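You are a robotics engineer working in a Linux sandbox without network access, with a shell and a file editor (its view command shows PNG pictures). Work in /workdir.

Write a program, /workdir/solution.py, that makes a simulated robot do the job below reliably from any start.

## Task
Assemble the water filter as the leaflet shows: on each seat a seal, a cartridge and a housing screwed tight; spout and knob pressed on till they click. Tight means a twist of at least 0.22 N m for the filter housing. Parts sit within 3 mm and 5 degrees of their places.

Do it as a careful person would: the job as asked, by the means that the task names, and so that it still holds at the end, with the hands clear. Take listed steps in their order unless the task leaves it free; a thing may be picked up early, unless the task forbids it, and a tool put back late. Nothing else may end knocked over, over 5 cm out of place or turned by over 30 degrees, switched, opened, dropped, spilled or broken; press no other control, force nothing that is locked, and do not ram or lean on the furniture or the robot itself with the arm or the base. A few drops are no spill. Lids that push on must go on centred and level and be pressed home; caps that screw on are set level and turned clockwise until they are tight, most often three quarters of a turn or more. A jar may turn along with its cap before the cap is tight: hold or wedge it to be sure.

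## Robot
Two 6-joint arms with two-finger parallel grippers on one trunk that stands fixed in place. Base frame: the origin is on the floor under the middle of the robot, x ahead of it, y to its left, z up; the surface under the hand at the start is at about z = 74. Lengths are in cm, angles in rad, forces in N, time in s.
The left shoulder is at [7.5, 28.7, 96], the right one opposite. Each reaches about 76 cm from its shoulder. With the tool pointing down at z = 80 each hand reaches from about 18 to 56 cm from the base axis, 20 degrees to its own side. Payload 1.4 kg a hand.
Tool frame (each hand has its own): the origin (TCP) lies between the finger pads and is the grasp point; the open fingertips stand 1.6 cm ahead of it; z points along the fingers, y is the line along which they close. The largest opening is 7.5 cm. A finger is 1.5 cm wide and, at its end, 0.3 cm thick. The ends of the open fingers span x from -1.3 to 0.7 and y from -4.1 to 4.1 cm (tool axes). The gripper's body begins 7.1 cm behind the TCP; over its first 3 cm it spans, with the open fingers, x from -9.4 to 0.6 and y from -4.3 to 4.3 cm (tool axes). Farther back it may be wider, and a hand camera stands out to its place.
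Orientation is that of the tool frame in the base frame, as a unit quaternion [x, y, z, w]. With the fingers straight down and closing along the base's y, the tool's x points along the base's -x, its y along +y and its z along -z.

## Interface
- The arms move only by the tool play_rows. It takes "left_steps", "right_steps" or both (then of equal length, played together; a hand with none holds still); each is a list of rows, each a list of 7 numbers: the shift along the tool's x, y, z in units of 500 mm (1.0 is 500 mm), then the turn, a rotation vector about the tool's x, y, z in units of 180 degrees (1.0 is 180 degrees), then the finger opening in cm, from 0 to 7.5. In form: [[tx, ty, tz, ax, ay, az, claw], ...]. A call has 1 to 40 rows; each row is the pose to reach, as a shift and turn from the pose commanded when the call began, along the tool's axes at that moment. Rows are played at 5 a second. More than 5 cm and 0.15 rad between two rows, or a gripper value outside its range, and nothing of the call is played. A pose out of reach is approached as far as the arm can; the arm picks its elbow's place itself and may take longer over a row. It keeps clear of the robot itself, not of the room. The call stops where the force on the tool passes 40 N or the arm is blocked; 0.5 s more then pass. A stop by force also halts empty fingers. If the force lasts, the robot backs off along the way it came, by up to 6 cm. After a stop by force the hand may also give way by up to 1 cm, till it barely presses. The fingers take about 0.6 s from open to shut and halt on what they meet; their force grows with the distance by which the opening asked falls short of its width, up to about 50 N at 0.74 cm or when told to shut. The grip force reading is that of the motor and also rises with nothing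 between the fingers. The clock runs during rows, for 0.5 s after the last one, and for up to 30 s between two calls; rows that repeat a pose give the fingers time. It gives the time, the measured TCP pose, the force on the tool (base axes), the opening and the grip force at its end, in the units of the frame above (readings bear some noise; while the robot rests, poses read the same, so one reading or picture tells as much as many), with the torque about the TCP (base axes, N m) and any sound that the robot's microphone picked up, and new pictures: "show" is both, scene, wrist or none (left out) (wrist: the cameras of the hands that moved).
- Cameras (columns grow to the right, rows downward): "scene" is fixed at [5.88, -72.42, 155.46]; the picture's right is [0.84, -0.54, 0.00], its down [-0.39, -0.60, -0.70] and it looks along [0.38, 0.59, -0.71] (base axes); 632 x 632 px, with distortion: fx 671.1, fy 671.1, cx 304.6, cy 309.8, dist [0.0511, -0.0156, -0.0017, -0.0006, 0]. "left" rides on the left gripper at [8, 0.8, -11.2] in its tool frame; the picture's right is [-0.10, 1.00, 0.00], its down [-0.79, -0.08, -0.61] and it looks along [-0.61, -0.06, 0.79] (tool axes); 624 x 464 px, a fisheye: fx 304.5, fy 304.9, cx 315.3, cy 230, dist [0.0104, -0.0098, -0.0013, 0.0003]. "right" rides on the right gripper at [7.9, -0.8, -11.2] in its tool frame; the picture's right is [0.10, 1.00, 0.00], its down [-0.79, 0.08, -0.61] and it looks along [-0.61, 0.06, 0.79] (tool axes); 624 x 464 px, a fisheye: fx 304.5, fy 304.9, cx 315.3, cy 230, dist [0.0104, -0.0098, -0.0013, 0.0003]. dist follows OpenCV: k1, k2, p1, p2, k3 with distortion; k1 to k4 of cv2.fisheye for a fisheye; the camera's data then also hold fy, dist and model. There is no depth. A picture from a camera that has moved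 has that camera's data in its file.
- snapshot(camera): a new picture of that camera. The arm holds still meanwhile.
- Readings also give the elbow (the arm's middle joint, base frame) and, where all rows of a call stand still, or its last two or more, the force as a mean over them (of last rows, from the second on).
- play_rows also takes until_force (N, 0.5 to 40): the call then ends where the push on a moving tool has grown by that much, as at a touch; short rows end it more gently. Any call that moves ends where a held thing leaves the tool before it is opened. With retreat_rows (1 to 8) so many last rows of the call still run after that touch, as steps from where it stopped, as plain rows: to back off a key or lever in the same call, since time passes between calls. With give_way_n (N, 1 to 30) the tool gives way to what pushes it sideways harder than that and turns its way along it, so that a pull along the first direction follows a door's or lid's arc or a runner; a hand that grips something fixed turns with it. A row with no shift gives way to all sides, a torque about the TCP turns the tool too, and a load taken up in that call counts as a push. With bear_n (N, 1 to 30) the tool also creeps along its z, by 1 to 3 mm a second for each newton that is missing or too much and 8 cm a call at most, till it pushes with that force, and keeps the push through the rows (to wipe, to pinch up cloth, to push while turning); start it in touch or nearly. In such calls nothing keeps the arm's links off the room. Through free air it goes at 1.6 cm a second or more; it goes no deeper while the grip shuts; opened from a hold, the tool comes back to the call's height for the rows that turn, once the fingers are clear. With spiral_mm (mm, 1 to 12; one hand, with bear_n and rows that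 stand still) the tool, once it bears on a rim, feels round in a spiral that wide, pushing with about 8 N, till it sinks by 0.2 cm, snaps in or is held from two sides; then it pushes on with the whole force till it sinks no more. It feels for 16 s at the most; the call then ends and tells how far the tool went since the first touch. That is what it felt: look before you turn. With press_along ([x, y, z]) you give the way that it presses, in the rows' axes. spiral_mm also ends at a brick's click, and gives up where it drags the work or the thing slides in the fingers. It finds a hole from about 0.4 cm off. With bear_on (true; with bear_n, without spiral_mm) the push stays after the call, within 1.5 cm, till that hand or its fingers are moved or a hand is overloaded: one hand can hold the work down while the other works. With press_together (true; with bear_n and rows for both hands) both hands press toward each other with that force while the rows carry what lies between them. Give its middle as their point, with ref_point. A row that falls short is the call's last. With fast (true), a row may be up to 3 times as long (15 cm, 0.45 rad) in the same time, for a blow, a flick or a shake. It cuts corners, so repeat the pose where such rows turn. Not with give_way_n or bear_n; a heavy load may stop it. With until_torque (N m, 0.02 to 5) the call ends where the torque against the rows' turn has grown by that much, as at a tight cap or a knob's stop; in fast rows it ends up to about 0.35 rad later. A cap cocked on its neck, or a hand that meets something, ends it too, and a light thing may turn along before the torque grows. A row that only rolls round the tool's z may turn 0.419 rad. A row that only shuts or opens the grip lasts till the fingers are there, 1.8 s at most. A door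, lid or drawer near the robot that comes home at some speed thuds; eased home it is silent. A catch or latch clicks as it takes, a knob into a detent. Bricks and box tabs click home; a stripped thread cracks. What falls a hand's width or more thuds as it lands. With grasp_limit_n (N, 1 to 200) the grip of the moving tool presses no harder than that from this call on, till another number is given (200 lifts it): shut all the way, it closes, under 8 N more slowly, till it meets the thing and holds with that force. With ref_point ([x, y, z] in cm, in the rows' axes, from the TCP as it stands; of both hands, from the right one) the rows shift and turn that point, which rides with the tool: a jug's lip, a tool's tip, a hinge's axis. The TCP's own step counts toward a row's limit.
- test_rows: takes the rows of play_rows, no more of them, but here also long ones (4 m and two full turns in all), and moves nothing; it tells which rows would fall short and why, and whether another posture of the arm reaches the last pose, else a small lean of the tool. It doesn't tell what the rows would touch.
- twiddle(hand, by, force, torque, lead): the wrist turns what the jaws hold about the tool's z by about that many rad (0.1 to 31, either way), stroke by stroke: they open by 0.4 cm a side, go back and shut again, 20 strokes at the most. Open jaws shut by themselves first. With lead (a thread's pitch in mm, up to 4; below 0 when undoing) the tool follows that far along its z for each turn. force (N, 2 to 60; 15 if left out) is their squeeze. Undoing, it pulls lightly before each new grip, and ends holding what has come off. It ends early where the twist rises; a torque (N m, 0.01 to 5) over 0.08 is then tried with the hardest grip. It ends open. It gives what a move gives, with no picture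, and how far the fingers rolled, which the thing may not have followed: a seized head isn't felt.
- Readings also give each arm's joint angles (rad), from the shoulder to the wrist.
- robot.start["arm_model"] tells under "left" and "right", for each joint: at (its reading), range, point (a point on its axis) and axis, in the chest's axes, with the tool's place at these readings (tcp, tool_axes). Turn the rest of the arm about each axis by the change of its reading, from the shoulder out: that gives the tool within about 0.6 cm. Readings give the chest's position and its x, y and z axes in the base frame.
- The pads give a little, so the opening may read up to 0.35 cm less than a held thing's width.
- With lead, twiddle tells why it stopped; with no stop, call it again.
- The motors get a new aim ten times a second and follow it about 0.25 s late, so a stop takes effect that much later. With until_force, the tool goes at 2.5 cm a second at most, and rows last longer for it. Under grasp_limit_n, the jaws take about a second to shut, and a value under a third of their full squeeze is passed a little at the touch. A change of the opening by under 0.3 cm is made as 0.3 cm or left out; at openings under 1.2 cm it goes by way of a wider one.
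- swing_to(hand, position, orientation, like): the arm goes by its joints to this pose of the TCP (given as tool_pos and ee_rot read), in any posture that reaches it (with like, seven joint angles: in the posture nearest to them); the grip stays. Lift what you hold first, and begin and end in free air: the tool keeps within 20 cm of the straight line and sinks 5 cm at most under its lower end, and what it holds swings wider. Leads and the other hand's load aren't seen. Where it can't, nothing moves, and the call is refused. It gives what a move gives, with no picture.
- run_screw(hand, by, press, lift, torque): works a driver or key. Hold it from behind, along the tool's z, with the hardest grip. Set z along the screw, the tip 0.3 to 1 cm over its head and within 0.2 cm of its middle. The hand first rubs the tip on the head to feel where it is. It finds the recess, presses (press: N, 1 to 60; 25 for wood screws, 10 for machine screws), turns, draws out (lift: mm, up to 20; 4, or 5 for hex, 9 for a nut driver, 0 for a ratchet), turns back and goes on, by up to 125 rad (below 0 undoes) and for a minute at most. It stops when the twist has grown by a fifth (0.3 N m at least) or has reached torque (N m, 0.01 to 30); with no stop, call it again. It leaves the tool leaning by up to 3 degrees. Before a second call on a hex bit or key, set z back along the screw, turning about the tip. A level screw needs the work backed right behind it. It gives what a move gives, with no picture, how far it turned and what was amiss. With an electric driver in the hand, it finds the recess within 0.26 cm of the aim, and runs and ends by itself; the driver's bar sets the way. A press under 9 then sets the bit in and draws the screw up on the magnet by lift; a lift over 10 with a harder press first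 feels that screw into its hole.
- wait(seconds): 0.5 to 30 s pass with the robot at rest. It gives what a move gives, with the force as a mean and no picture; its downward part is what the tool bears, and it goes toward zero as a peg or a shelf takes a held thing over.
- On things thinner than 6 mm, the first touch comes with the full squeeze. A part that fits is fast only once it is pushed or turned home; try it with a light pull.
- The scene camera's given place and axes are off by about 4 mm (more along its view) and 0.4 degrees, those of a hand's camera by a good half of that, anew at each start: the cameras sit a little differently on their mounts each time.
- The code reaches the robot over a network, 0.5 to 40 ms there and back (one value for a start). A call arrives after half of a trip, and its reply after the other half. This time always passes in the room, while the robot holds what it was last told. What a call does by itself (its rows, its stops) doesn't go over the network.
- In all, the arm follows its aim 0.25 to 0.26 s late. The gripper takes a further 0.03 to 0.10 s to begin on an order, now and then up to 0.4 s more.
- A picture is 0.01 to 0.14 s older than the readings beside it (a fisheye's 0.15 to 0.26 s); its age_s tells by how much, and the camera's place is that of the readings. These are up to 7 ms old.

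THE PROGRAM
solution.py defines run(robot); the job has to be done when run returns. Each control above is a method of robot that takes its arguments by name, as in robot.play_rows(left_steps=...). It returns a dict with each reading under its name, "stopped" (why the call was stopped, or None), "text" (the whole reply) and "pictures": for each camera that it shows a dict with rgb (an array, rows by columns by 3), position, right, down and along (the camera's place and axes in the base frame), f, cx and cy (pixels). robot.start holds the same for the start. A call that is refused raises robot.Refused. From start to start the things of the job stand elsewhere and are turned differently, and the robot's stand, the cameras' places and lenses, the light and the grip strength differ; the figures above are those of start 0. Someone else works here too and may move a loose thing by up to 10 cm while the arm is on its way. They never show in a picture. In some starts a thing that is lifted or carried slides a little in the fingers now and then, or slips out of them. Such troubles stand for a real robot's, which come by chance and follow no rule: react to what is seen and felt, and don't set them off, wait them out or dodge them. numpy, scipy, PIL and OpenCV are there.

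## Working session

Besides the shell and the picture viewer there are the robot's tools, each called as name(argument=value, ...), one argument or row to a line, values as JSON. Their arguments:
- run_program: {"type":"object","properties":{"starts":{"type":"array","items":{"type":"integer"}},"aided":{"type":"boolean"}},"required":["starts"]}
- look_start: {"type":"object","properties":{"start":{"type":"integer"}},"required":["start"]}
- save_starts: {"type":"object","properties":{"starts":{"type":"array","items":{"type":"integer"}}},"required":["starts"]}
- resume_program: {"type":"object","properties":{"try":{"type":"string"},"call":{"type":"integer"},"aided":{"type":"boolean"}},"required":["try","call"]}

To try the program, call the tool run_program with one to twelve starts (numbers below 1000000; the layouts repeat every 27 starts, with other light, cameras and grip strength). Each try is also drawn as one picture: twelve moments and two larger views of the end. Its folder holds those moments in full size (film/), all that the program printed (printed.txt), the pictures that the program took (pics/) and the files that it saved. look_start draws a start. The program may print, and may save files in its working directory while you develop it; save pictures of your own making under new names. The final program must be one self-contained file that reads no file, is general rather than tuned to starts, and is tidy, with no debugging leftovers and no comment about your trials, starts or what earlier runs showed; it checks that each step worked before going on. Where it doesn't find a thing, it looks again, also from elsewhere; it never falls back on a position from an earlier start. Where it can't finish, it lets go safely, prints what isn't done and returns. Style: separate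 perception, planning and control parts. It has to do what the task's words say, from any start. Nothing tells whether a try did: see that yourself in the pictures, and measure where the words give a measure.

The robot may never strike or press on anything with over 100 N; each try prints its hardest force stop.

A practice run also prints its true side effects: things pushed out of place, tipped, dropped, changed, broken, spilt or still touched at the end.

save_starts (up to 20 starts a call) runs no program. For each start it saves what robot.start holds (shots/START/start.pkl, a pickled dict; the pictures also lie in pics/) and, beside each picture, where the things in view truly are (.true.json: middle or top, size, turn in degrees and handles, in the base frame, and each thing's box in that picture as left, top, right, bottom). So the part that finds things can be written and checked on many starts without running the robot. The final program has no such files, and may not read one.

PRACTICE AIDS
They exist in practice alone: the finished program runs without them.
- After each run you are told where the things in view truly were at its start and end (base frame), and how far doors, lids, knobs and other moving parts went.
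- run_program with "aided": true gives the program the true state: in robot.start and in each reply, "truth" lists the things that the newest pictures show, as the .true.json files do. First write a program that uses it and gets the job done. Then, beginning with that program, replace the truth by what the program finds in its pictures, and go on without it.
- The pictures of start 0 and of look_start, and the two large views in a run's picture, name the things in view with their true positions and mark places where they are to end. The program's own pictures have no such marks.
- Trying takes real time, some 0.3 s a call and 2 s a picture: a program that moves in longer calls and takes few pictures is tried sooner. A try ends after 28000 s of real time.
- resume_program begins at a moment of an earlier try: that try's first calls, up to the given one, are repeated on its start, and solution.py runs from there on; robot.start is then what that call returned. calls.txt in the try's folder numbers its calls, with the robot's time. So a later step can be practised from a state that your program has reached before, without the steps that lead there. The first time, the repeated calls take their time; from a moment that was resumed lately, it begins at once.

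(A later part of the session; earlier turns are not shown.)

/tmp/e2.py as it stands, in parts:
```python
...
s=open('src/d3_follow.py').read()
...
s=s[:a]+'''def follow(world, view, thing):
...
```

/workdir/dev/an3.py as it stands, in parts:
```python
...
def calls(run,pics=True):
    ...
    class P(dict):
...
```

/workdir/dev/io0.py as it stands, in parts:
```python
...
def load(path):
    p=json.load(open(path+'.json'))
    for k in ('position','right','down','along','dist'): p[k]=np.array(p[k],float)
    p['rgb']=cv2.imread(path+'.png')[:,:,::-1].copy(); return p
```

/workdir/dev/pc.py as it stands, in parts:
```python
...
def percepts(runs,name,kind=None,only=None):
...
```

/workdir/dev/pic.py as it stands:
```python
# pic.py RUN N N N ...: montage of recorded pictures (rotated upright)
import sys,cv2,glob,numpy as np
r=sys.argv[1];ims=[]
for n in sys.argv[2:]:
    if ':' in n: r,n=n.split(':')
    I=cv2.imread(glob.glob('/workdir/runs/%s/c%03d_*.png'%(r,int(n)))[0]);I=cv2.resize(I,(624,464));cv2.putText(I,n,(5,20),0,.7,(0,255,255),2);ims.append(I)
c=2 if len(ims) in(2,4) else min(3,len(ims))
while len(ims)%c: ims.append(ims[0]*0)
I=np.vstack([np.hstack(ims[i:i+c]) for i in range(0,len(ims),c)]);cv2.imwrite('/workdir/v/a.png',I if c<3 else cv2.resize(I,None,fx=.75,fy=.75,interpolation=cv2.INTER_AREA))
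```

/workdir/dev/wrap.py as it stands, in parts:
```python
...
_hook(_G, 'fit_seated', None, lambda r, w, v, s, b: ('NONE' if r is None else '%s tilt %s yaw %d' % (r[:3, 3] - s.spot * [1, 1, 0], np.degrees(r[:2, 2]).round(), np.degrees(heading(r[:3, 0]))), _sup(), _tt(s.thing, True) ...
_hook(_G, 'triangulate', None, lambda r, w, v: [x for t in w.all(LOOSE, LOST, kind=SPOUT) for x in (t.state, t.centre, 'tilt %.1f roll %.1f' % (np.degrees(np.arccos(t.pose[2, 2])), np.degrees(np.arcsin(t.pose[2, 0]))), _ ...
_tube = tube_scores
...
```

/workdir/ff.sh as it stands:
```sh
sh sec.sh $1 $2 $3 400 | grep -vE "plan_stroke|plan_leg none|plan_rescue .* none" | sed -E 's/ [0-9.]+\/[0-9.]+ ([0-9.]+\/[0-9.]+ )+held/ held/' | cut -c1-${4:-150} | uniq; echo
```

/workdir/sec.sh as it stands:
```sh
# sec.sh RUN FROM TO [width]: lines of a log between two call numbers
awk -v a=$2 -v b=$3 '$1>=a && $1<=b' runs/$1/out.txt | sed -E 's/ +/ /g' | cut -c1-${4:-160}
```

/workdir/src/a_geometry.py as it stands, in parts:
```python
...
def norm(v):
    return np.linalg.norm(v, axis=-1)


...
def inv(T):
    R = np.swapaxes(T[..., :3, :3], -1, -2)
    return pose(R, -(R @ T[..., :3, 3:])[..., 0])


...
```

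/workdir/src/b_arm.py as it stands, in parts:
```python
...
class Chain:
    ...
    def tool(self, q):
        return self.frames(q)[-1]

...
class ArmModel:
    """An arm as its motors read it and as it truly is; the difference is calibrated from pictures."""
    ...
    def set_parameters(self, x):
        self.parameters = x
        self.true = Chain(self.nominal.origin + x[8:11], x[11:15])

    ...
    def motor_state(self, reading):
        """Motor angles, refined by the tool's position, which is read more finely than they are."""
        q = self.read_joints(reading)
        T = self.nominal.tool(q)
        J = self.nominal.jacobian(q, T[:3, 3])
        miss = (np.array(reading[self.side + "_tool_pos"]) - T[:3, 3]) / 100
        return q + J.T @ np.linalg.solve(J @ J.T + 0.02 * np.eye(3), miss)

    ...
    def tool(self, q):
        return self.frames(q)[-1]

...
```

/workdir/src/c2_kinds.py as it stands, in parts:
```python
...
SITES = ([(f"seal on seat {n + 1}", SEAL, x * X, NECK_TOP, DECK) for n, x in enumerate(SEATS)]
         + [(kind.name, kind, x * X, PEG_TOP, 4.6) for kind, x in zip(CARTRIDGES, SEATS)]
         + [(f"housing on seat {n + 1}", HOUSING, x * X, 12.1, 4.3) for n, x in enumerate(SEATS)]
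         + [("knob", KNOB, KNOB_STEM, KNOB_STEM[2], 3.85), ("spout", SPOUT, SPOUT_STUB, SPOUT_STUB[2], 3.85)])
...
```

View /workdir/v/a.png

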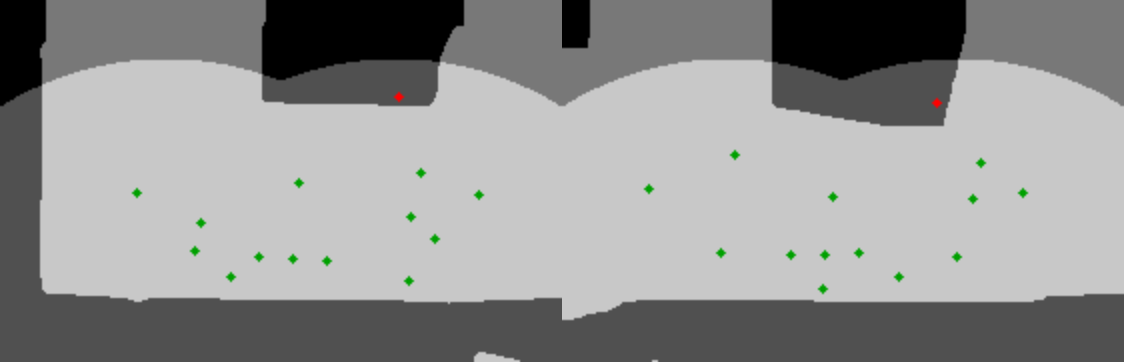

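run_program(
  starts=[105,106,108,112,113,114,115,116,117,118,119,120],
  aided=true,
)

```text
start 105: the program ran to its end; ended at 1155 s after 370 calls; force stops 0; side effects: none; picture: runs/036_start105/film.png
truly, at the start (base frame, cm): water filter base middle [50.9, 2.8, 77.3], turned -101.0 degrees; sealing ring middle [36.1, 13.3, 75.8], turned -88.0 degrees; white sediment cartridge middle [36.5, 30.9, 77.8], turned -156.0 degrees; sealing ring middle [36.4, 4.8, 75.8], turned -88.0 degrees; black carbon cartridge middle [52.7, 48.9, 77.8], turned -144.0 degrees; sealing ring middle [36.6, -3.7, 75.8], turned -88.0 degrees; orange mineral cartridge middle [61.0, 27.2, 77.8], turned -11.0 degrees; filter housing middle [36.1, -28.2, 76.8], turned 100.0 degrees; filter housing middle [30.7, -14.0, 76.8], turned 12.0 degrees; filter housing middle [51.6, -44.2, 76.8], turned -113.0 degrees; swivel spout middle [50.5, -31.9, 76.2], turned 32.0 degrees; tap knob middle [28.0, 5.1, 74.9], turned 94.0 degrees; seal rest middle [36.4, 4.8, 74.8], turned -88.0 degrees; spout holder middle [59.1, -33.9, 75.5], turned -94.0 degrees
truly, at the end (base frame, cm): water filter base middle [50.9, 2.7, 77.3], turned -101.0 degrees; sealing ring middle [53.0, 13.1, 77.8], turned -118.0 degrees; white sediment cartridge middle [53.0, 13.1, 82.9], turned -150.0 degrees; sealing ring middle [49.4, -4.2, 77.8], turned -45.0 degrees; black carbon cartridge middle [51.2, 4.4, 82.9], turned 108.0 degrees; sealing ring middle [51.2, 4.4, 77.8], turned 170.0 degrees; orange mineral cartridge middle [49.5, -4.3, 82.9], turned -116.0 degrees; filter housing middle [49.5, -4.2, 83.1], turned -137.0 degrees; filter housing middle [53.0, 13.0, 83.1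], turned 161.0 degrees; filter housing middle [51.3, 4.4, 83.1], turned 159.0 degrees; swivel spout middle [49.7, -14.3, 86.2], turned -102.0 degrees; tap knob middle [45.1, -10.9, 79.2], turned -15.0 degrees; spout holder middle [59.1, -33.9, 75.5], turned -94.0 degrees
housing on seat 3, attempt 1: the housing is not where it was
housing on seat 3, attempt 2: the right arm stopped: out of reach
The water filter is assembled.

start 106: the program ran to its end; ended at 1212 s after 402 calls; force stops 0; side effects: none; picture: runs/036_start106/film.png
truly, at the start (base frame, cm): water filter base middle [56.2, 9.7, 77.3], turned 101.0 degrees; sealing ring middle [38.1, 11.3, 75.8], turned -79.0 degrees; white sediment cartridge middle [32.4, 21.8, 77.8], turned 74.0 degrees; sealing ring middle [39.7, 3.0, 75.8], turned -79.0 degrees; black carbon cartridge middle [54.9, 35.2, 77.8], turned -69.0 degrees; sealing ring middle [41.3, -5.4, 75.8], turned -79.0 degrees; orange mineral cartridge middle [35.5, 47.1, 77.8], turned 85.0 degrees; filter housing middle [45.7, -36.9, 76.8], turned 84.0 degrees; filter housing middle [33.0, -27.5, 76.8], turned 124.0 degrees; filter housing middle [50.5, -25.6, 79.0], turned -65.0 degrees; swivel spout middle [61.4, -28.6, 75.6], turned 133.0 degrees; tap knob middle [29.5, 27.6, 74.9], turned -34.0 degrees; seal rest middle [39.7, 3.0, 74.8], turned -79.0 degrees; spout holder middle [59.7, -20.7, 75.5], turned -65.0 degrees
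truly, at the end (base frame, cm): water filter base middle [56.1, 9.7, 77.3], turned 101.0 degrees; sealing ring middle [56.5, 8.1, 77.8], turned -11.0 degrees; white sediment cartridge middle [58.1, -0.6, 82.9], turned -5.0 degrees; sealing ring middle [54.8, 16.7, 77.8], turned 171.0 degrees; black carbon cartridge middle [56.5, 8.1, 82.9], turned 127.0 degrees; sealing ring middle [58.1, -0.7, 77.8], turned -65.0 degrees; orange mineral cartridge middle [54.8, 16.7, 82.9], turned -74.0 degrees; filter housing middle [58.0, -0.6, 83.1], turned -165.0 degrees; filter housing middle [56.4, 8.0, 83.1], turned -178.0 degrees; filter housing middle [54.8, 16.7, 83.1], turned -108.0 degrees; swivel spout middle [50.8, 26.0, 86.2], turned 103.0 degrees; tap knob middle [56.4, 24.5, 79.2], turned 61.0 degrees
housing on seat 1, attempt 1: the right arm stopped: stopped in row 7 (right hand): the held thing left the tool; the commanded pose is now the measured one
The water filter is assembled.

start 108: the program ran to its end; ended at 1837 s after 620 calls; force stops 0; side effects: none; picture: runs/036_start108/film.png
truly, at the start (base frame, cm): water filter base middle [53.6, -3.9, 77.3], turned -63.0 degrees; sealing ring middle [35.1, 5.6, 75.8], turned -92.0 degrees; white sediment cartridge middle [36.3, 21.7, 77.8], turned -13.0 degrees; sealing ring middle [34.8, -2.9, 75.8], turned -92.0 degrees; black carbon cartridge middle [50.8, 36.6, 77.8], turned 81.0 degrees; sealing ring middle [34.6, -11.4, 75.8], turned -92.0 degrees; orange mineral cartridge middle [43.4, 20.6, 77.8], turned -92.0 degrees; filter housing middle [51.6, -48.8, 76.8], turned 174.0 degrees; filter housing middle [45.9, -31.9, 76.8], turned 14.0 degrees; filter housing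 middle [29.7, -31.3, 76.8], turned 111.0 degrees; swivel spout middle [39.9, -38.3, 75.0], turned 71.0 degrees; tap knob middle [29.9, 12.9, 74.9], turned 84.0 degrees; seal rest middle [34.8, -2.9, 74.8], turned -92.0 degrees; spout holder middle [56.5, -34.0, 75.5], turned -90.0 degrees
truly, at the end (base frame, cm): water filter base middle [53.6, -3.9, 77.3], turned -63.0 degrees; sealing ring middle [48.8, 5.4, 77.8], turned -96.0 degrees; white sediment cartridge middle [48.9, 5.5, 82.9], turned -77.0 degrees; sealing ring middle [52.9, -2.5, 77.8], turned -111.0 degrees; black carbon cartridge middle [52.9, -2.4, 82.9], turned 75.0 degrees; sealing ring middle [56.9, -10.3, 77.8], turned -110.0 degrees; orange mineral cartridge middle [56.8, -10.2, 82.9], turned -156.0 degrees; filter housing middle [52.9, -2.4, 83.1], turned -2.0 degrees; filter housing middle [48.9, 5.4, 83.1], turned 180.0 degrees; filter housing middle [56.8, -10.3, 83.1], turned 117.0 degrees; swivel spout middle [63.3, -18.1, 86.2], turned -62.0 degrees; tap knob middle [57.5, -18.2, 79.2], turned 102.0 degrees; spout holder middle [56.5, -34.0, 75.5], turned -90.0 degrees
black cartridge, attempt 1: the left arm stopped: stopped in row 7 (left hand): the held thing left the tool; the commanded pose is now the measured one
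housing on seat 2, attempt 1: the housing is not where it was
spout, attempt 1: the spout does not go on
spout, attempt 2: the spout does not go on
spout, attempt 3: the spout does not go on
The water filter is assembled.

start 112: the program ran to its end; ended at 1273 s after 399 calls; force stops 0; side effects: none; picture: runs/036_start112/film.png
truly, at the start (base frame, cm): water filter base middle [50.8, -5.2, 77.3], turned -93.0 degrees; sealing ring middle [31.5, 5.8, 75.8], turned -87.0 degrees; white sediment cartridge middle [63.1, 35.0, 77.8], turned -136.0 degrees; sealing ring middle [32.0, -2.7, 75.8], turned -87.0 degrees; black carbon cartridge middle [41.2, 19.6, 77.8], turned -34.0 degrees; sealing ring middle [32.5, -11.2, 75.8], turned -87.0 degrees; orange mineral cartridge middle [54.8, 35.0, 77.8], turned 94.0 degrees; filter housing middle [48.9, -36.5, 76.8], turned 37.0 degrees; filter housing middle [65.1, -26.6, 76.8], turned 163.0 degrees; filter housing middle [53.5, -49.5, 76.8], turned -75.0 degrees; swivel spout middle [61.7, -39.0, 75.8], turned -119.0 degrees; tap knob middle [32.8, 17.3, 74.9], turned -153.0 degrees; seal rest middle [32.0, -2.7, 74.8], turned -87.0 degrees; spout holder middle [58.7, -35.4, 75.5], turned -73.0 degrees
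truly, at the end (base frame, cm): water filter base middle [50.9, -5.2, 77.3], turned -93.0 degrees; sealing ring middle [51.5, 5.4, 77.8], turned -18.0 degrees; white sediment cartridge middle [51.5, 5.3, 82.9], turned 135.0 degrees; sealing ring middle [50.6, -12.2, 77.8], turned 179.0 degrees; black carbon cartridge middle [51.0, -3.5, 82.9], turned -8.0 degrees; sealing ring middle [50.9, -3.4, 77.8], turned -20.0 degrees; orange mineral cartridge middle [50.6, -12.3, 82.9], turned 90.0 degrees; filter housing middle [51.4, 5.3, 83.1], turned 175.0 degrees; filter housing middle [51.0, -3.5, 83.1], turned -103.0 degrees; filter housing middle [50.5, -12.2, 83.1], turned 158.0 degrees; swivel spout middle [52.2, -22.2, 86.2], turned -93.0 degrees; tap knob middle [47.2, -19.5, 79.2], turned -149.0 degrees; spout holder middle [58.7, -35.4, 75.5], turned -73.0 degrees
The water filter is assembled.

start 113: the program ran to its end; ended at 1580 s after 525 calls; force stops 0; side effects: none; picture: runs/036_start113/film.png
truly, at the start (base frame, cm): water filter base middle [58.0, 1.0, 77.3], turned -90.0 degrees; sealing ring middle [47.0, 6.4, 75.8], turned -89.0 degrees; white sediment cartridge middle [69.4, 21.6, 77.8], turned 72.0 degrees; sealing ring middle [47.1, -2.1, 75.8], turned -89.0 degrees; black carbon cartridge middle [49.7, 24.4, 77.8], turned 63.0 degrees; sealing ring middle [47.3, -10.6, 75.8], turned -89.0 degrees; orange mineral cartridge middle [42.4, 24.0, 77.8], turned 6.0 degrees; filter housing middle [39.6, -28.2, 76.8], turned 153.0 degrees; filter housing middle [54.8, -26.4, 76.8], turned -50.0 degrees; filter housing middle [71.1, -9.4, 76.8], turned -14.0 degrees; swivel spout middle [50.5, -43.4, 75.0],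 turned -112.0 degrees; tap knob middle [48.4, 37.8, 74.9], turned 26.0 degrees; seal rest middle [47.1, -2.1, 74.8], turned -89.0 degrees; spout holder middle [66.5, -29.0, 75.5], turned -90.0 degrees
truly, at the end (base frame, cm): water filter base middle [58.0, 1.0, 77.3], turned -90.0 degrees; sealing ring middle [58.0, 11.5, 77.8], turned -166.0 degrees; white sediment cartridge middle [58.0, 11.5, 82.9], turned 11.0 degrees; sealing ring middle [58.0, 2.6, 77.8], turned -137.0 degrees; black carbon cartridge middle [57.9, 2.7, 82.9], turned 86.0 degrees; sealing ring middle [57.9, -6.1, 77.8], turned -109.0 degrees; orange mineral cartridge middle [58.0, -6.1, 82.9], turned -58.0 degrees; filter housing middle [58.0, 2.7, 83.1], turned 175.0 degrees; filter housing middle [58.0, -6.1, 83.1], turned 161.0 degrees; filter housing middle [58.0, 11.5, 83.1], turned 101.0 degrees; swivel spout middle [60.2, -16.0, 86.2], turned -90.0 degrees; tap knob middle [55.0, -13.5, 79.2], turned -158.0 degrees
knob, attempt 1: the knob does not go on
The water filter is assembled.

start 114: the program ran to its end; ended at 1223 s after 390 calls; force stops 0; side effects: none; picture: runs/036_start114/film.png
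truly, at the start (base frame, cm): water filter base middle [47.4, -7.2, 77.3], turned -91.0 degrees; sealing ring middle [33.2, 8.4, 75.8], turned -98.0 degrees; white sediment cartridge middle [61.2, 2.4, 77.8], turned 66.0 degrees; sealing ring middle [32.0, 0.0, 75.8], turned -98.0 degrees; black carbon cartridge middle [32.0, 19.9, 77.8], turned 165.0 degrees; sealing ring middle [30.8, -8.4, 75.8], turned -98.0 degrees; orange mineral cartridge middle [62.6, 28.7, 77.8], turned 126.0 degrees; filter housing middle [28.8, -34.2, 76.8], turned 7.0 degrees; filter housing middle [41.8, -43.2, 76.8], turned -113.0 degrees; filter housing middle [33.6, -22.3, 76.8], turned -129.0 degrees; swivel spout middle [59.9, -24.6, 75.0], turned -52.0 degrees; tap knob middle [52.2, 18.3, 74.9], turned 122.0 degrees; seal rest middle [32.0, 0.0, 74.8], turned -98.0 degrees; spout holder middle [55.5, -37.4, 75.5], turned -91.0 degrees
truly, at the end (base frame, cm): water filter base middle [47.4, -7.2, 77.3], turned -91.0 degrees; sealing ring middle [47.5, 3.2, 77.8], turned -113.0 degrees; white sediment cartridge middle [47.6, 3.3, 82.9], turned 5.0 degrees; sealing ring middle [47.5, -5.5, 77.8], turned -174.0 degrees; black carbon cartridge middle [47.5, -5.5, 82.9], turned 153.0 degrees; sealing ring middle [47.3, -14.3, 77.8], turned 140.0 degrees; orange mineral cartridge middle [47.3, -14.4, 82.9], turned 38.0 degrees; filter housing middle [47.5, 3.3, 83.1], turned 161.0 degrees; filter housing middle [47.4, -5.5, 83.1], turned 156.0 degrees; filter housing middle [47.3, -14.3, 83.1], turned -178.0 degrees; swivel spout middle [49.4, -24.3, 86.2], turned -90.0 degrees; tap knob middle [44.2, -21.7, 79.2], turned 86.0 degrees; spout holder middle [55.5, -37.4, 75.5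], turned -91.0 degrees
The water filter is assembled.

start 115: the program ran to its end; ended at 1370 s after 424 calls; force stops 0; side effects: none; picture: runs/036_start115/film.png
truly, at the start (base frame, cm): water filter base middle [55.8, 12.8, 77.3], turned -89.0 degrees; sealing ring middle [36.7, 13.0, 75.8], turned -90.0 degrees; white sediment cartridge middle [72.8, 8.0, 77.8], turned -124.0 degrees; sealing ring middle [36.7, 4.5, 75.8], turned -90.0 degrees; black carbon cartridge middle [60.0, 36.8, 77.8], turned 25.0 degrees; sealing ring middle [36.8, -4.0, 75.8], turned -90.0 degrees; orange mineral cartridge middle [33.1, 33.8, 77.8], turned 147.0 degrees; filter housing middle [49.3, -30.9, 76.8], turned -68.0 degrees; filter housing middle [37.1, -17.3, 76.8], turned 46.0 degrees; filter housing middle [50.0, -18.9, 76.8], turned 5.0 degrees; swivel spout middle [62.9, -17.9, 75.8], turned 152.0 degrees; tap knob middle [72.6, 18.0, 74.9], turned 51.0 degrees; seal rest middle [36.7, 4.5, 74.8], turned -90.0 degrees
truly, at the end (base frame, cm): water filter base middle [55.8, 12.8, 77.3], turned -89.0 degrees; sealing ring middle [55.6, 23.3, 77.8], turned -29.0 degrees; white sediment cartridge middle [55.6, 23.2, 82.9], turned 168.0 degrees; sealing ring middle [55.7, 14.5, 77.8], turned -152.0 degrees; black carbon cartridge middle [55.7, 14.4, 82.9], turned -82.0 degrees; sealing ring middle [55.8, 5.7, 77.8], turned -166.0 degrees; orange mineral cartridge middle [55.8, 5.6, 82.9], turned 117.0 degrees; filter housing middle [55.6, 23.3, 83.1], turned 127.0 degrees; filter housing middle [55.7, 14.5, 83.1], turned 111.0 degrees; filter housing middle [55.8, 5.7, 83.1], turned -164.0 degrees; swivel spout middle [58.2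, -4.2, 86.2], turned -88.0 degrees; tap knob middle [72.6, 18.0, 74.9], turned 51.0 degrees
bringing a part forward: the white cartridge is not where it was
knob, attempt 1: no knob was found within reach
knob, attempt 2: no knob was found within reach
knob, attempt 3: no knob was found within reach
knob, attempt 4: no knob was found within reach
knob, attempt 5: no knob was found within reach
knob, attempt 6: no knob was found within reach
knob, attempt 7: no knob was found within reach
Not done: knob

start 116: the program ran to its end; ended at 1361 s after 449 calls; force stops 0; side effects: none; picture: runs/036_start116/film.png
truly, at the start (base frame, cm): water filter base middle [60.9, -1.4, 77.3], turned 86.0 degrees; sealing ring middle [44.6, 5.0, 75.8], turned -98.0 degrees; white sediment cartridge middle [63.8, 32.4, 77.8], turned -100.0 degrees; sealing ring middle [43.4, -3.4, 75.8], turned -98.0 degrees; black carbon cartridge middle [68.8, 24.2, 77.8], turned 56.0 degrees; sealing ring middle [42.0, -11.5, 75.8], turned -98.0 degrees; orange mineral cartridge middle [48.5, 28.1, 77.8], turned 30.0 degrees; filter housing middle [77.2, -15.7, 76.8], turned 170.0 degrees; filter housing middle [44.2, -49.1, 76.8], turned 135.0 degrees; filter housing middle [48.0, -39.4, 76.8], turned 156.0 degrees; swivel spout middle [43.6, -21.9, 75.9], turned 167.0 degrees; tap knob middle [55.7, 25.3, 74.9], turned -71.0 degrees; seal rest middle [43.4, -3.4, 74.8], turned -98.0 degrees
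truly, at the end (base frame, cm): water filter base middle [60.9, -1.4, 77.3], turned 86.0 degrees; sealing ring middle [60.8, -3.2, 77.8], turned -91.0 degrees; white sediment cartridge middle [60.2, -12.0, 82.9], turned -60.0 degrees; sealing ring middle [61.4, 5.7, 77.8], turned -11.0 degrees; black carbon cartridge middle [60.8, -3.1, 82.9], turned 8.0 degrees; sealing ring middle [60.1, -11.9, 77.8], turned -177.0 degrees; orange mineral cartridge middle [61.5, 5.7, 82.9], turned 56.0 degrees; filter housing middle [60.2, -11.9, 83.1], turned -29.0 degrees; filter housing middle [61.4, 5.6, 83.1], turned -175.0 degrees; filter housing middle [60.8, -3.1, 83.1], turned -179.0 degrees; swivel spout middle [59.9, 15.7, 86.2], turned 85.0 degrees; tap knob middle [64.9, 12.8, 79.2], turned -157.0 degrees
The water filter is assembled.

start 117: the program ran to its end; ended at 1216 s after 382 calls; force stops 0; side effects: none; picture: runs/036_start117/film.png
truly, at the start (base frame, cm): water filter base middle [48.4, -6.9, 77.3], turned -93.0 degrees; sealing ring middle [33.8, -1.1, 75.8], turned -88.0 degrees; white sediment cartridge middle [63.0, -8.1, 77.8], turned -17.0 degrees; sealing ring middle [34.1, -9.6, 75.8], turned -88.0 degrees; black carbon cartridge middle [65.4, 2.5, 77.8], turned -72.0 degrees; sealing ring middle [34.4, -18.1, 75.8], turned -88.0 degrees; orange mineral cartridge middle [33.6, 12.5, 77.8], turned 76.0 degrees; filter housing middle [36.1, -30.3, 76.8], turned -75.0 degrees; filter housing middle [63.6, -27.6, 76.8], turned -164.0 degrees; filter housing middle [35.6, -43.9, 76.8], turned 95.0 degrees; swivel spout middle [49.2, -38.6, 75.8], turned 166.0 degrees; tap knob middle [25.3, -5.4, 74.9], turned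 -44.0 degrees; seal rest middle [34.1, -9.6, 74.8], turned -88.0 degrees; spout holder middle [51.0, -36.7, 75.5], turned -72.0 degrees
truly, at the end (base frame, cm): water filter base middle [48.4, -6.8, 77.3], turned -93.0 degrees; sealing ring middle [48.8, 3.7, 77.8], turned -14.0 degrees; white sediment cartridge middle [48.8, 3.7, 82.9], turned -96.0 degrees; sealing ring middle [48.4, -5.1, 77.8], turned -59.0 degrees; black carbon cartridge middle [48.5, -5.1, 82.9], turned -126.0 degrees; sealing ring middle [48.0, -13.9, 77.8], turned -120.0 degrees; orange mineral cartridge middle [48.0, -13.9, 82.9], turned 30.0 degrees; filter housing middle [48.5, -5.1, 83.1], turned 110.0 degrees; filter housing middle [48.1, -13.9, 83.1], turned 171.0 degrees; filter housing middle [48.9, 3.7, 83.1], turned 164.0 degrees; swivel spout middle [49.7, -23.9, 86.2], turned -94.0 degrees; tap knob middle [44.7, -21.2, 79.2], turned 171.0 degrees; spout holder middle [51.0, -36.8, 75.5], turned -72.0 degrees; seal rest middle [34.0, -9.7, 74.8], turned -88.0 degrees
seal on seat 1, attempt 1: the left hand missed its grip
white cartridge, attempt 1: the white cartridge is not where it was
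The water filter is assembled.

start 118: the program crashed; ended at 1150 s after 389 calls; force stops 0; side effects: none; picture: runs/036_start118/film.png
truly, at the start (base frame, cm): water filter base middle [53.0, 3.8, 77.3], turned -82.0 degrees; sealing ring middle [38.2, 13.9, 75.8], turned -85.0 degrees; white sediment cartridge middle [66.6, 11.0, 77.8], turned -32.0 degrees; sealing ring middle [38.9, 5.4, 75.8], turned -85.0 degrees; black carbon cartridge middle [66.0, 28.3, 77.8], turned 111.0 degrees; sealing ring middle [39.6, -3.0, 75.8], turned -85.0 degrees; orange mineral cartridge middle [34.9, 23.7, 77.8], turned -1.0 degrees; filter housing middle [49.7, -24.4, 76.8], turned 89.0 degrees; filter housing middle [35.6, -30.9, 76.8], turned -3.0 degrees; filter housing middle [57.8, -30.3, 76.8], turned -88.0 degrees; swivel spout middle [72.9, -21.2, 75.2], turned -22.0 degrees; tap knob middle [50.6, 33.7, 74.9], turned -164.0 degrees; seal rest middle [38.9, 5.4, 74.8], turned -85.0 degrees; spout holder middle [67.2, -20.2, 75.5], turned -91.0 degrees
truly, at the end (base frame, cm): water filter base middle [53.0, 3.8, 77.3], turned -82.0 degrees; sealing ring middle [52.9, 5.5, 77.8], turned -103.0 degrees; white sediment cartridge middle [51.6, 14.2, 82.9], turned -109.0 degrees; sealing ring middle [54.1, -3.2, 77.8], turned -67.0 degrees; black carbon cartridge middle [52.8, 5.5, 82.9], turned 25.0 degrees; sealing ring middle [51.4, 14.2, 77.8], turned -105.0 degrees; orange mineral cartridge middle [54.1, -3.2, 82.9], turned -90.0 degrees; filter housing middle [51.5, 14.2, 83.1], turned -170.0 degrees; filter housing middle [54.1, -3.2, 83.1], turned -175.0 degrees; filter housing middle [52.8, 5.5, 83.1], turned 149.0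 degrees; swivel spout middle [57.3, -54.5, 75.0], turned -150.0 degrees; tap knob middle [37.0, -20.1, 74.9], turned 111.0 degrees; seal rest middle [38.8, 5.4, 74.8], turned -85.0 degrees; spout holder middle [67.2, -20.1, 75.5], turned -91.0 degrees
knob, attempt 1: the knob does not go on
solution.py:2689: RuntimeWarning: invalid value encountered in arccos
  def _lean(T): return 'lean%d' % np.degrees(np.arccos(-T[2, 2]))
Traceback (most recent call last):
  File "solution.py", line 2814, in run
    try: _run(Recorder(robot, start))
         ~~~~^^^^^^^^^^^^^^^^^^^^^^^^
  File "solution.py", line 2643, in run
    assemble(rig, sites, done)
    ~~~~~~~~^^^^^^^^^^^^^^^^^^
  File "solution.py", line 2800, in assemble
    return _assemble(rig, sites, done)
  File "solution.py", line 2634, in assemble
    if done.issuperset(inside) and fit(rig, site):
                                   ~~~^^^^^^^^^^^
  File "solution.py", line 2790, in fit
    _keep(); say('=====', site.name, 't%.0f' % _S['last']['time'], 'cpu%.0f' % _tm.process_time()); return _fit(rig, site)
                                                                                                           ~~~~^^^^^^^^^^^
  File "solution.py", line 2586, in fit
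    fetch(rig, partial(choose_leg, rig, site))
    ~~~~~^^^^^^^^^^^^^^^^^^^^^^^^^^^^^^^^^^^^^
  File "solution.py", line 2526, in fetch
    leg = choose()
  File "solution.py", line 2506, in choose_leg
    legs = [plan_leg(world, rig.models, thing, site) for thing in things]
            ~~~~~~~~^^^^^^^^^^^^^^^^^^^^^^^^^^^^^^^^
  File "solution.py", line 2700, in g
    o = after(r, *a, **k)
  File "solution.py", line 2713, in <lambda>
    _hook(_G, 'plan_leg', None, lambda r, *a, **k: _leg(r))
                                                   ~~~~^^^
  File "solution.py", line 2708, in _leg
    def _leg(l): return ('none',) if not l else (l.side, '%.1f' % l.price, l.thing.centre, _lean(l.take) if l.take is not None else '', 'o%.1f' % l.opening, *(('->', 'site' if l.stop.site else l.leave[:3, 3], _lean(l.leave)) if l.stop else ()))
                                                                                           ~~~~~^^^^^^^^
  File "solution.py", line 2689, in _lean
    def _lean(T): return 'lean%d' % np.degrees(np.arccos(-T[2, 2]))
                         ~~~~~~~~~^~~~~~~~~~~~~~~~~~~~~~~~~~~~~~~~~
ValueError: cannot convert float NaN to integer

start 119: the program ran to its end; ended at 1329 s after 436 calls; force stops 0; side effects: none; picture: runs/036_start119/film.png
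truly, at the start (base frame, cm): water filter base middle [55.4, 3.1, 77.3], turned -78.0 degrees; sealing ring middle [36.2, 14.0, 75.8], turned -81.0 degrees; white sediment cartridge middle [45.8, 37.9, 77.8], turned -168.0 degrees; sealing ring middle [37.6, 5.6, 75.8], turned -81.0 degrees; black carbon cartridge middle [66.0, 26.9, 77.8], turned -159.0 degrees; sealing ring middle [38.9, -2.8, 75.8], turned -81.0 degrees; orange mineral cartridge middle [55.0, 34.6, 77.8], turned -34.0 degrees; filter housing middle [38.8, -15.8, 76.8], turned -152.0 degrees; filter housing middle [38.8, -28.1, 76.8], turned 30.0 degrees; filter housing middle [42.0, -46.0, 76.8], turned 123.0 degrees; swivel spout middle [66.5, -31.6, 75.2], turned -66.0 degrees; tap knob middle [45.6, 31.1, 74.9], turned -48.0 degrees; seal rest middle [37.6, 5.6, 74.8], turned -81.0 degrees; spout holder middle [58.9, -26.5, 75.5], turned -108.0 degrees
truly, at the end (base frame, cm): water filter base middle [55.1, 3.0, 77.3], turned -80.0 degrees; sealing ring middle [56.3, -4.0, 77.8], turned -83.0 degrees; white sediment cartridge middle [53.2, 13.3, 82.9], turned -168.0 degrees; sealing ring middle [54.8, 4.6, 77.8], turned -39.0 degrees; black carbon cartridge middle [54.8, 4.7, 82.9], turned 133.0 degrees; sealing ring middle [53.3, 13.4, 77.8], turned -27.0 degrees; orange mineral cartridge middle [56.3, -4.0, 82.9], turned -35.0 degrees; filter housing middle [54.8, 4.7, 83.1], turned 90.0 degrees; filter housing middle [53.2, 13.4, 83.1], turned -164.0 degrees; filter housing middle [56.3, -4.0, 83.1], turned 178.0 degrees; swivel spout middle [60.3, -13.3, 86.2], turned -79.0 degrees; tap knob middle [54.7, -11.8, 79.2], turned 13.0 degrees; spout holder middle [58.9, -26.5,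 75.5], turned -108.0 degrees
The water filter is assembled.

start 120: the program ran to its end; ended at 1287 s after 397 calls; force stops 0; side effects: none; picture: runs/036_start120/film.png
truly, at the start (base frame, cm): water filter base middle [42.8, 8.0, 77.3], turned -90.0 degrees; sealing ring middle [29.5, 25.1, 75.8], turned -91.0 degrees; white sediment cartridge middle [53.0, 15.5, 77.8], turned -176.0 degrees; sealing ring middle [29.3, 16.6, 75.8], turned -91.0 degrees; black carbon cartridge middle [31.5, 47.2, 77.8], turned 117.0 degrees; sealing ring middle [29.1, 8.1, 75.8], turned -91.0 degrees; orange mineral cartridge middle [61.9, 19.4, 77.8], turned 66.0 degrees; filter housing middle [41.3, -36.2, 76.8], turned -61.0 degrees; filter housing middle [29.4, -16.6, 76.8], turned -99.0 degrees; filter housing middle [57.0, 3.6, 76.8], turned 46.0 degrees; swivel spout middle [53.3, -19.4, 75.7], turned -47.0 degrees; tap knob middle [60.5, 31.8, 74.9], turned 118.0 degrees; seal rest middle [29.3, 16.6, 74.8], turned -91.0 degrees; spout holder middle [56.7, -11.0, 75.5], turned -89.0 degrees
truly, at the end (base frame, cm): water filter base middle [42.8, 8.0, 77.3], turned -90.0 degrees; sealing ring middle [42.7, 0.9, 77.8], turned -179.0 degrees; white sediment cartridge middle [42.8, 18.5, 82.9], turned 92.0 degrees; sealing ring middle [42.7, 9.7, 77.8], turned -121.0 degrees; black carbon cartridge middle [42.7, 9.7, 82.9], turned 60.0 degrees; sealing ring middle [42.7, 18.6, 77.8], turned 56.0 degrees; orange mineral cartridge middle [42.7, 0.9, 82.9], turned -29.0 degrees; filter housing middle [42.7, 18.5, 83.1], turned 82.0 degrees; filter housing middle [42.8, 9.7, 83.1], turned 155.0 degrees; filter housing middle [42.8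, 0.9, 83.1], turned 177.0 degrees; swivel spout middle [45.0, -9.0, 86.2], turned -90.0 degrees; tap knob middle [39.8, -6.5, 79.2], turned 148.0 degrees; seal rest middle [29.3, 16.5, 74.8], turned -91.0 degrees
black cartridge, attempt 1: the black cartridge is not where it was
housing on seat 1, attempt 1: the housing sits badly
The water filter is assembled.
```

```bash
cd /workdir; cp -r src src_036; sed -i "s/np.arccos(-T\[2, 2\])/np.arccos(np.clip(-T[2, 2], -1, 1))/; s/np.arccos(t.pose\[2, 2\])/np.arccos(np.clip(t.pose[2, 2], -1, 1))/" dev/wrap.py; for s in 113 118; do a=$(grep "===== knob" runs/036_start$s/out.txt | cut -c1-3); sh ff.sh 036_start$s $a $((a+75)) 150 | grep -v "follow" | awk '!/fit_held/ || ++k<4' | head -42; done
```

```text
357 sight_base [-0.03 -0.05 0.02] 0.4 1.00/0.54 1.00/0.43 
357 fit_seated [-0.02 -0. 3.56] tilt [-0. -0.] yaw 0 0.90/1.00 0.90/1.00 0.90/1.00 | T [6.1 0. 3.65] tilt 0 yaw -108 
357 ===== knob t1089 cpu40
357 plan_leg left 0.9 [48.99 37.6 74.9] lean51 o4.6 -> site lean52 
360 pick_up t1097
363 shut w2.68 of 2.68 
364 fit_held [0.03 0.01 0.02] 0.0 0.94/0.65 w2.68 
364 plan_leg left 0.0 [48.92 37.74 78.84] lean51 o4.6 -> site lean51 
365 fit_held [0.01 -0.01 0.01] 0.0 0.67/0.63 w2.68 
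365 sight_base [-0.19 -0.28 0.08] 0.2 held at [10.27 -7.06 12.25] tilt [-44. 19.] | T [9.5 -6.9 11.85] tilt 57 yaw 67 
365 put_on t1115
366 fit_held [0. 0.01 0.] 0.0 0.58/0.63 w2.68 
366 sight_base [0.41 0.12 -0.07] 0.3 0.83/0.30 held at [13.7 -3.47 6.56] tilt [0. -0.] | T [13.7 -3.3 6.55] tilt 0 yaw 20 
367 sight_base [0.03 -0.06 0.01] 0.1 0.83/0.30 held at [13.33 -3.22 5.13] tilt [0. -0.] | T [13.4 -3. 5.05] tilt 1 yaw 22 
371 sight_base [-0.04 -0.04 0.03] 0.1 0.79/0.33 held at [13. -2.93 5.36] tilt [-0. 0.] | T [13.1 -2.8 5.35] tilt 0 yaw 22 
375 sight_base [-0.03 -0.04 -0.03] 0.1 0.83/0.32 held at [13.51 -3.39 5.42] tilt [0. 0.] | T [13.6 -3.2 5.35] tilt 0 yaw 22 
379 sight_base [0.03 0.04 0.01] 0.1 0.85/0.30 held at [13.64 -2.85 5.16] tilt [0. -0.] | T [13.7 -2.7 5.15] tilt 0 yaw 22 
380 sight_base [0.04 0.04 0.07] 0.1 0.81/0.32 held at [13.83 -2.88 5.64] tilt [-0. 0.] | T [13.9 -2.7 5.65] tilt 0 yaw 22 
381 sight_base [-0.01 -0. -0.07] 0.1 0.83/0.31 held at [13.51 -2.88 5.12] tilt [0. -0.] | T [13.6 -2.7 5.05] tilt 0 yaw 22 
384 sight_base [-0. -0.05 -0.04] 0.0 0.75/0.35 held at [12.99 -3.61 5.5] tilt [0. 0.] | T [13.1 -3.4 5.45] tilt 0 yaw 22 
388 sight_base [0.05 0.03 0.01] 0.0 0.74/0.34 held at [12.7 -3.37 5.45] tilt [0. -0.] | T [12.8 -3.2 5.35] tilt 1 yaw 20 
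392 sight_base [-0. -0.01 0.03] 0.1 0.81/0.33 held at [13.34 -3.84 5.33] tilt [-0. -0.] | T [13.5 -3.6 5.35] tilt 0 yaw 22 
396 sight_base [-0.06 0.07 -0.05] 0.1 0.82/0.32 held at [13.61 -2.42 6.] tilt [-1. -0.] | T [13.7 -2.3 5.95] tilt 0 yaw 22 
397 sight_base [0.07 0.01 0.02] 0.0 0.83/0.30 held at [13.24 -2.72 5.02] tilt [0. -0.] | T [13.3 -2.5 4.95] tilt 1 yaw 22 
398 sight_base [-0.08 -0.05 0.03] 0.0 0.79/0.31 held at [13.27 -2.44 5.3] tilt [-0. 0.] | T [13.4 -2.3 5.25] tilt 0 yaw 22 
402 sight_base [-0.02 -0.03 0.02] 0.1 0.81/0.32 held at [14.06 -3.16 5.42] tilt [0. 0.] | T [14.1 -3. 5.35] tilt 1 yaw 22 
406 sight_base [0.06 -0.01 -0.01] 0.1 0.78/0.32 held at [12.69 -2.85 5.29] tilt [-0. 0.] | T [12.8 -2.7 5.25] tilt 0 yaw 22 
409 sight_base [-0.04 0.04 -0.02] 0.1 0.80/0.33 held at [13.97 -3.61 5.74] tilt [-0. -0.] | T [14. -3.4 5.65] tilt 0 yaw 22 
410 sight_base [0.03 0.02 0.01] 0.0 0.82/0.33 held at [13.9 -3.77 5.55] tilt [0. 0.] | T [14. -3.6 5.45] tilt 1 yaw 22 
413 MISHAP the knob does not go on
414 plan_leg left 2.1 [54.77 -14.39 81.09] lean51 o4.6 -> [41.7 22.9 75.92] lean52 
415 set_down t1232
417 let_go lag [0.17 -0.09 0.26]
419 plan_leg right 0.6 [42. 22. 74.95] lean38 o4.6 -> site lean38 
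422 pick_up t1253
425 shut w2.72 of 2.68 
426 plan_leg right 0.0 [42.06 22.51 79.72] lean38 o4.6 -> site lean37 
427 sight_base [0.03 -0.1 0.08] 0.4 held at [14.93 -8.36 11.82] tilt [-2. 8.] | T [14.9 -8.1 11.85] tilt 8 yaw -67 
427 put_on t1269
428 sight_base [-0.05 -0.01 -0.1] 0.2 0.94/0.53 held at [13.55 -3.07 6.44] tilt [0. 0.] | T [13.5 -3. 6.45] tilt 1 yaw -67 
429 sight_base [-0.04 0.07 0.04] 0.1 0.91/0.50 held at [13.72 -3.25 5.16] tilt [-0. -0.] | T [13.7 -3.2 5.25] tilt 0 yaw -68 

323 sight_base [0.09 0.04 0.12] 0.1 0.98/0.77 0.96/0.60 
323 fit_seated [0.02 0.01 3.6] tilt [0. -0.] yaw 0 0.81/1.00 0.80/1.00 0.81/1.00 | T [6.08 0.12 3.65] tilt 0 yaw -93 
323 ===== knob t990 cpu27
323 plan_leg left 0.7 [49.84 34.06 74.88] lean45 o4.6 -> site lean45 
326 sight_base [0.21 -0.1 -0.05] 0.1 0.93/0.72 0.96/0.54 
326 pick_up t998
329 shut w2.69 of 2.68 
330 fit_held [0.02 0.03 0.02] 0.0 1.00/0.65 w2.69 
330 plan_leg left 0.0 [49.5 33.99 78.66] lean44 o4.6 -> site lean45 
331 fit_held [0. 0.01 0.] 0.0 1.00/0.65 w2.69 
331 sight_base [-0.03 -0.11 -0.01] 0.6 held at [11.09 -8.36 12.33] tilt [6. 13.] | T [11.21 -7.98 12.25] tilt 15 yaw -76 
331 put_on t1016
332 fit_held [0. -0. 0.] 0.0 0.88/0.65 w2.69 
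332 sight_base [0.09 -0.14 -0.01] 0.1 0.82/0.32 held at [13.18 -3.08 5.72] tilt [0. 0.] | T [13.26 -2.71 5.65] tilt 1 yaw -69 
333 sight_base [-0.02 -0.04 0.01] 0.1 0.81/0.32 held at [13.27 -3.19 5.43] tilt [0. 0.] | T [13.35 -2.82 5.35] tilt 1 yaw -69 
338 sight_base [0.02 0.05 -0.03] 0.0 0.81/0.32 held at [12.97 -2.87 5.33] tilt [-0. -0.] | T [12.99 -2.47 5.25] tilt 1 yaw -69 
342 sight_base [-0.01 -0.04 0.02] 0.1 0.80/0.31 held at [13.74 -3.57 5.39] tilt [0. 0.] | T [13.8 -3.19 5.35] tilt 1 yaw -69 
346 sight_base [-0. 0.01 -0.03] 0.0 0.82/0.30 held at [13.55 -2.69 5.28] tilt [0. -0.] | T [13.61 -2.36 5.25] tilt 1 yaw -69 
347 sight_base [0.02 0.03 -0.] 0.0 0.83/0.30 held at [13.83 -3.1 5.52] tilt [0. 0.] | T [13.87 -2.7 5.45] tilt 1 yaw -70 
348 sight_base [0.01 0.06 -0.05] 0.0 0.84/0.30 held at [13.84 -2.83 5.57] tilt [-0. -0.] | T [13.9 -2.5 5.55] tilt 1 yaw -69 
352 sight_base [0. -0.05 0.07] 0.0 0.82/0.32 held at [12.81 -3.41 5.32] tilt [0. -0.] | T [12.81 -3.05 5.25] tilt 1 yaw -69 
356 sight_base [0. 0.06 -0.01] 0.1 0.85/0.34 held at [12.78 -3.32 5.56] tilt [-0. -0.] | T [12.82 -2.95 5.55] tilt 1 yaw -69 
360 sight_base [-0.03 -0.04 0.02] 0.1 0.78/0.33 held at [13.04 -3.73 5.3] tilt [0. 0.] | T [13.07 -3.39 5.25] tilt 1 yaw -69 
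364 sight_base [-0.01 -0.02 -0.] 0.1 0.83/0.32 held at [13.28 -2.49 5.56] tilt [-0. -0.] | T [13.34 -2.12 5.55] tilt 1 yaw -69 
365 sight_base [-0.07 -0.12 0.01] 0.1 0.79/0.30 held at [13.39 -2.73 5.08] tilt [0. 0.] | T [13.52 -2.34 5.05] tilt 1 yaw -69 
366 sight_base [0.09 0.07 -0.] 0.1 0.81/0.29 held at [13.34 -2.58 5.09] tilt [0. 0.] | T [13.43 -2.23 5.05] tilt 1 yaw -69 
369 sight_base [-0.03 0.05 -0.05] 0.0 0.90/0.32 held at [14.19 -3.15 6.11] tilt [-1. -0.] | T [14.25 -2.85 6.05] tilt 1 yaw -69 
370 sight_base [0.05 0.06 0.03] 0.0 0.82/0.28 held at [14.04 -3.14 5.07] tilt [0. -0.] | T [14.05 -2.82 5.05] tilt 1 yaw -69 
371 sight_base [0. -0. -0.] 0.1 0.84/0.31 held at [13.9 -3.31 5.59] tilt [-0. 0.] | T [13.93 -3.01 5.55] tilt 1 yaw -69 
375 sight_base [-0.02 -0.06 -0.03] 0.1 0.82/0.33 held at [12.73 -2.59 5.36] tilt [0. 0.] | T [12.82 -2.25 5.25] tilt 1 yaw -69 
379 sight_base [0.09 0.08 0.06] 0.0 0.82/0.30 held at [13.82 -3.57 5.65] tilt [-0. -0.] | T [13.9 -3.2 5.55] tilt 1 yaw -69 
380 sight_base [-0.06 -0.05 -0.05] 0.0 0.82/0.30 held at [13.73 -3.85 5.31] tilt [0. 0.] | T [13.76 -3.49 5.25] tilt 1 yaw -70 
383 MISHAP the knob does not go on
384 plan_leg left 2.0 [50.94 -11.16 80.8] lean44 o4.6 -> [36.16 -19.28 76.05] lean45 
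385 set_down t1140
387 let_go lag [0.15 -0.29 0.63]
389 Traceback (most recent call last): File "solution.py", line 2814, in run try: _run(Recorder(robot, start)) ~~~~^^^^^^^^^^^^^^^^^^^^^^^^ File "solu
```

```bash
cd /workdir && cat > dev/peck.py <<'E'
# peck.py RUN FROM TO: where the held part was after each call (base frame, relative to the nearest site)
exec(open('/workdir/dev/pc.py').read())
run,a,b=sys.argv[1],int(sys.argv[2]),int(sys.argv[3]);L=calls(run)
st=pickle.load(open(max(f for f in glob.glob('/workdir/runs/%s/s[0-9]*.pkl'%run) if int(f[-7:-4])<=a),'rb'))
f=open('/workdir/runs/%s/percepts.pkl'%run,'rb');P=[]
while 1:
    try: P.append(pickle.load(f))
    except Exception: break
for n in range(a,b+1):
    name,kw,r=L[n];s=[k[:-6] for k in kw if k.endswith('_steps')][0];m=ArmModel(L[0][2],s);m.set_parameters(st['arms'][s]['parameters'])
    g=[d['result'] for d in P if d['name']=='fit_held' and d['n']<=n][-1];B=[d['result'] for d in P if d['name']=='sight_base' and d['n']<=n and d['result'] is not None][-1]
    q=m.motor_state(r);H=inv(B)@m.tool(q)@g;site=min(SITES,key=lambda x:norm((x[2]-H[:3,3])[:2]));o=np.r_[site[2][:2],0]
    rows=np.array(kw[s+'_steps'])
    print(n,len(rows),'at',H[:3,3]-o,'move',(inv(B)@m.tool(q))[:3,:3]@rows[-1,:3]*50,'F',B[:3,:3].T@r[s+'_contact_force'],'PIC' if r['pictures'] else '',np.degrees(q).round() if n==a else '')
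E
python3 dev/peck.py 036_start113 367 392; python3 dev/peck.py 036_start118 333 350; python3 dev/pic.py 036_start113 367 375 036_start118:333 342
```

```text
367 10 at [-0.17 -0.19  5.13] move [-0.33  0.31 -1.25] F [ 0.49  1.8  -0.19] PIC [-46.  66. -37. -75.  24.  22.]
368 10 at [-0.16 -0.21  4.79] move [-0.    0.01 -0.59] F [-1.4 -1.5 -0. ]  
369 10 at [-0.05 -0.15  4.6 ] move [-0.    0.   -0.34] F [-0.1 -0.2  0.4]  
370 3 at [-0.12 -0.22  4.93] move [0.11 0.03 1.1 ] F [ 3.88  4.22 -0.7 ]  
371 9 at [-0.5   0.1   5.36] move [-0.38  0.23  0.01] F [ 2.69  1.41 -0.81] PIC 
372 11 at [-0.41  0.14  4.92] move [-0.    0.01 -0.59] F [-1.59 -0.91  0.8 ]  
373 10 at [-0.31  0.4   4.86] move [ 0.    0.01 -0.45] F [-2.79 -2.71  0.8 ]  
374 3 at [-0.39  0.4   4.95] move [0.18 0.26 0.98] F [ 0.59  0.11 -1.3 ]  
375 9 at [ 0.01 -0.36  5.42] move [ 0.43 -0.83  0.  ] F [-1.29 -1.31  0.3 ] PIC 
376 11 at [ 0.23 -0.35  5.12] move [-0.    0.01 -0.59] F [-0.2 -0.   0.6]  
377 10 at [ 0.22 -0.19  4.95] move [ 0.    0.01 -0.3 ] F [1.9  0.1  1.29]  
378 3 at [ 0.18 -0.25  4.99] move [0.18 0.13 0.86] F [ 2.49  1.91 -1.  ]  
379 9 at [0.14 0.18 5.16] move [-0.02  0.4   0.02] F [-0.2  0.1  0.3] PIC 
380 9 at [0.33 0.15 5.64] move [0.02 0.   0.24] F [-2.89 -2.41  0.11] PIC 
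381 9 at [0.01 0.15 5.12] move [-0.15  0.04 -0.24] F [0.2 0.9 0.3] PIC 
382 10 at [0.17 0.27 4.93] move [-0.    0.01 -0.6 ] F [0.79 1.7  0.2 ]  
383 3 at [0.17 0.26 5.33] move [0.15 0.09 0.86] F [-1.9  -0.81 -0.89]  
384 9 at [-0.51 -0.58  5.5 ] move [-0.68 -0.82  0.  ] F [-3.99 -2.92  0.21] PIC 
385 10 at [-0.43 -0.53  5.1 ] move [-0.    0.01 -0.59] F [ 0.8  0.3 -0.4]  
386 10 at [-0.34 -0.44  4.96] move [-0.    0.01 -0.4 ] F [ 0.2 -0.8 -0. ]  
387 3 at [-0.3  -0.47  5.09] move [0.17 0.11 0.9 ] F [ 1.59  1.61 -1.3 ]  
388 9 at [-0.8  -0.34  5.45] move [-0.45  0.16  0.01] F [-1.3 -0.4 -0.1] PIC 
389 11 at [-0.68 -0.28  5.07] move [-0.    0.01 -0.59] F [-1.39 -0.91  0.6 ]  
390 10 at [-0.59 -0.16  4.96] move [ 0.    0.01 -0.38] F [ 0.6  0.2 -0.2]  
391 3 at [-0.63 -0.22  5.05] move [0.2  0.15 0.92] F [-1.  -1.3 -1. ]  
392 9 at [-0.16 -0.81  5.33] move [ 0.39 -0.65  0.01] F [-1.2 -0.5 -0.6] PIC 
333 9 at [-0.23 -0.16  5.43] move [ 0.13 -0.1  -0.43] F [ 0.75  0.3  -0.8 ] PIC [-48.  59. -30. -69.  26.  33.]
334 11 at [-0.16 -0.13  4.92] move [-0.04 -0.01 -0.6 ] F [2.6  2.54 0.2 ]  
335 10 at [-0.06 -0.12  4.65] move [-0.03 -0.   -0.51] F [ 0.52 -0.58 -0.01]  
336 9 at [-0.12 -0.14  4.52] move [-0.02 -0.   -0.26] F [-1.11 -0.64 -0.1 ]  
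337 3 at [-0.19 -0.19  5.07] move [0.17 0.02 1.24] F [ 4.72  3.24 -1.  ]  
338 9 at [-0.53  0.16  5.33] move [-0.31  0.29  0.02] F [-1.06  0.36 -0.49] PIC 
339 11 at [-0.3   0.17  4.93] move [-0.04 -0.01 -0.6 ] F [1.96 0.92 0.6 ]  
340 10 at [-0.04  0.33  4.92] move [-0.02 -0.   -0.4 ] F [0.73 0.8  0.7 ]  
341 3 at [0.1  0.29 5.55] move [0.52 0.15 1.02] F [-2.37 -0.96 -0.2 ]  
342 9 at [ 0.24 -0.54  5.39] move [ 0.13 -0.77 -0.01] F [-0.31 -0.05 -0.3 ] PIC 
343 10 at [ 0.35 -0.3   4.93] move [-0.04 -0.01 -0.6 ] F [ 1.83  2.16 -0.5 ]  
344 10 at [ 0.32 -0.36  4.9 ] move [-0.03  0.   -0.45] F [-1.58 -2.39 -1.21]  
345 3 at [ 0.14 -0.22  5.2 ] move [0.13 0.15 1.03] F [-2.17 -0.28 -1.09]  
346 9 at [0.05 0.34 5.28] move [-0.11  0.55  0.01] F [-0.15 -0.28 -0.6 ] PIC 
347 9 at [ 0.33 -0.07  5.52] move [ 0.13 -0.19  0.09] F [-0.19  0.13 -0.7 ] PIC 
348 9 at [0.34 0.2  5.57] move [-0.15  0.22 -0.15] F [-2.59 -2.44 -0.3 ] PIC 
349 10 at [0.45 0.21 4.95] move [-0.04 -0.01 -0.6 ] F [-5.7  -3.7   0.81]  
350 11 at [0.72 0.54 4.97] move [-0.03  0.   -0.62] F [0.26 0.36 0.7 ]  
```

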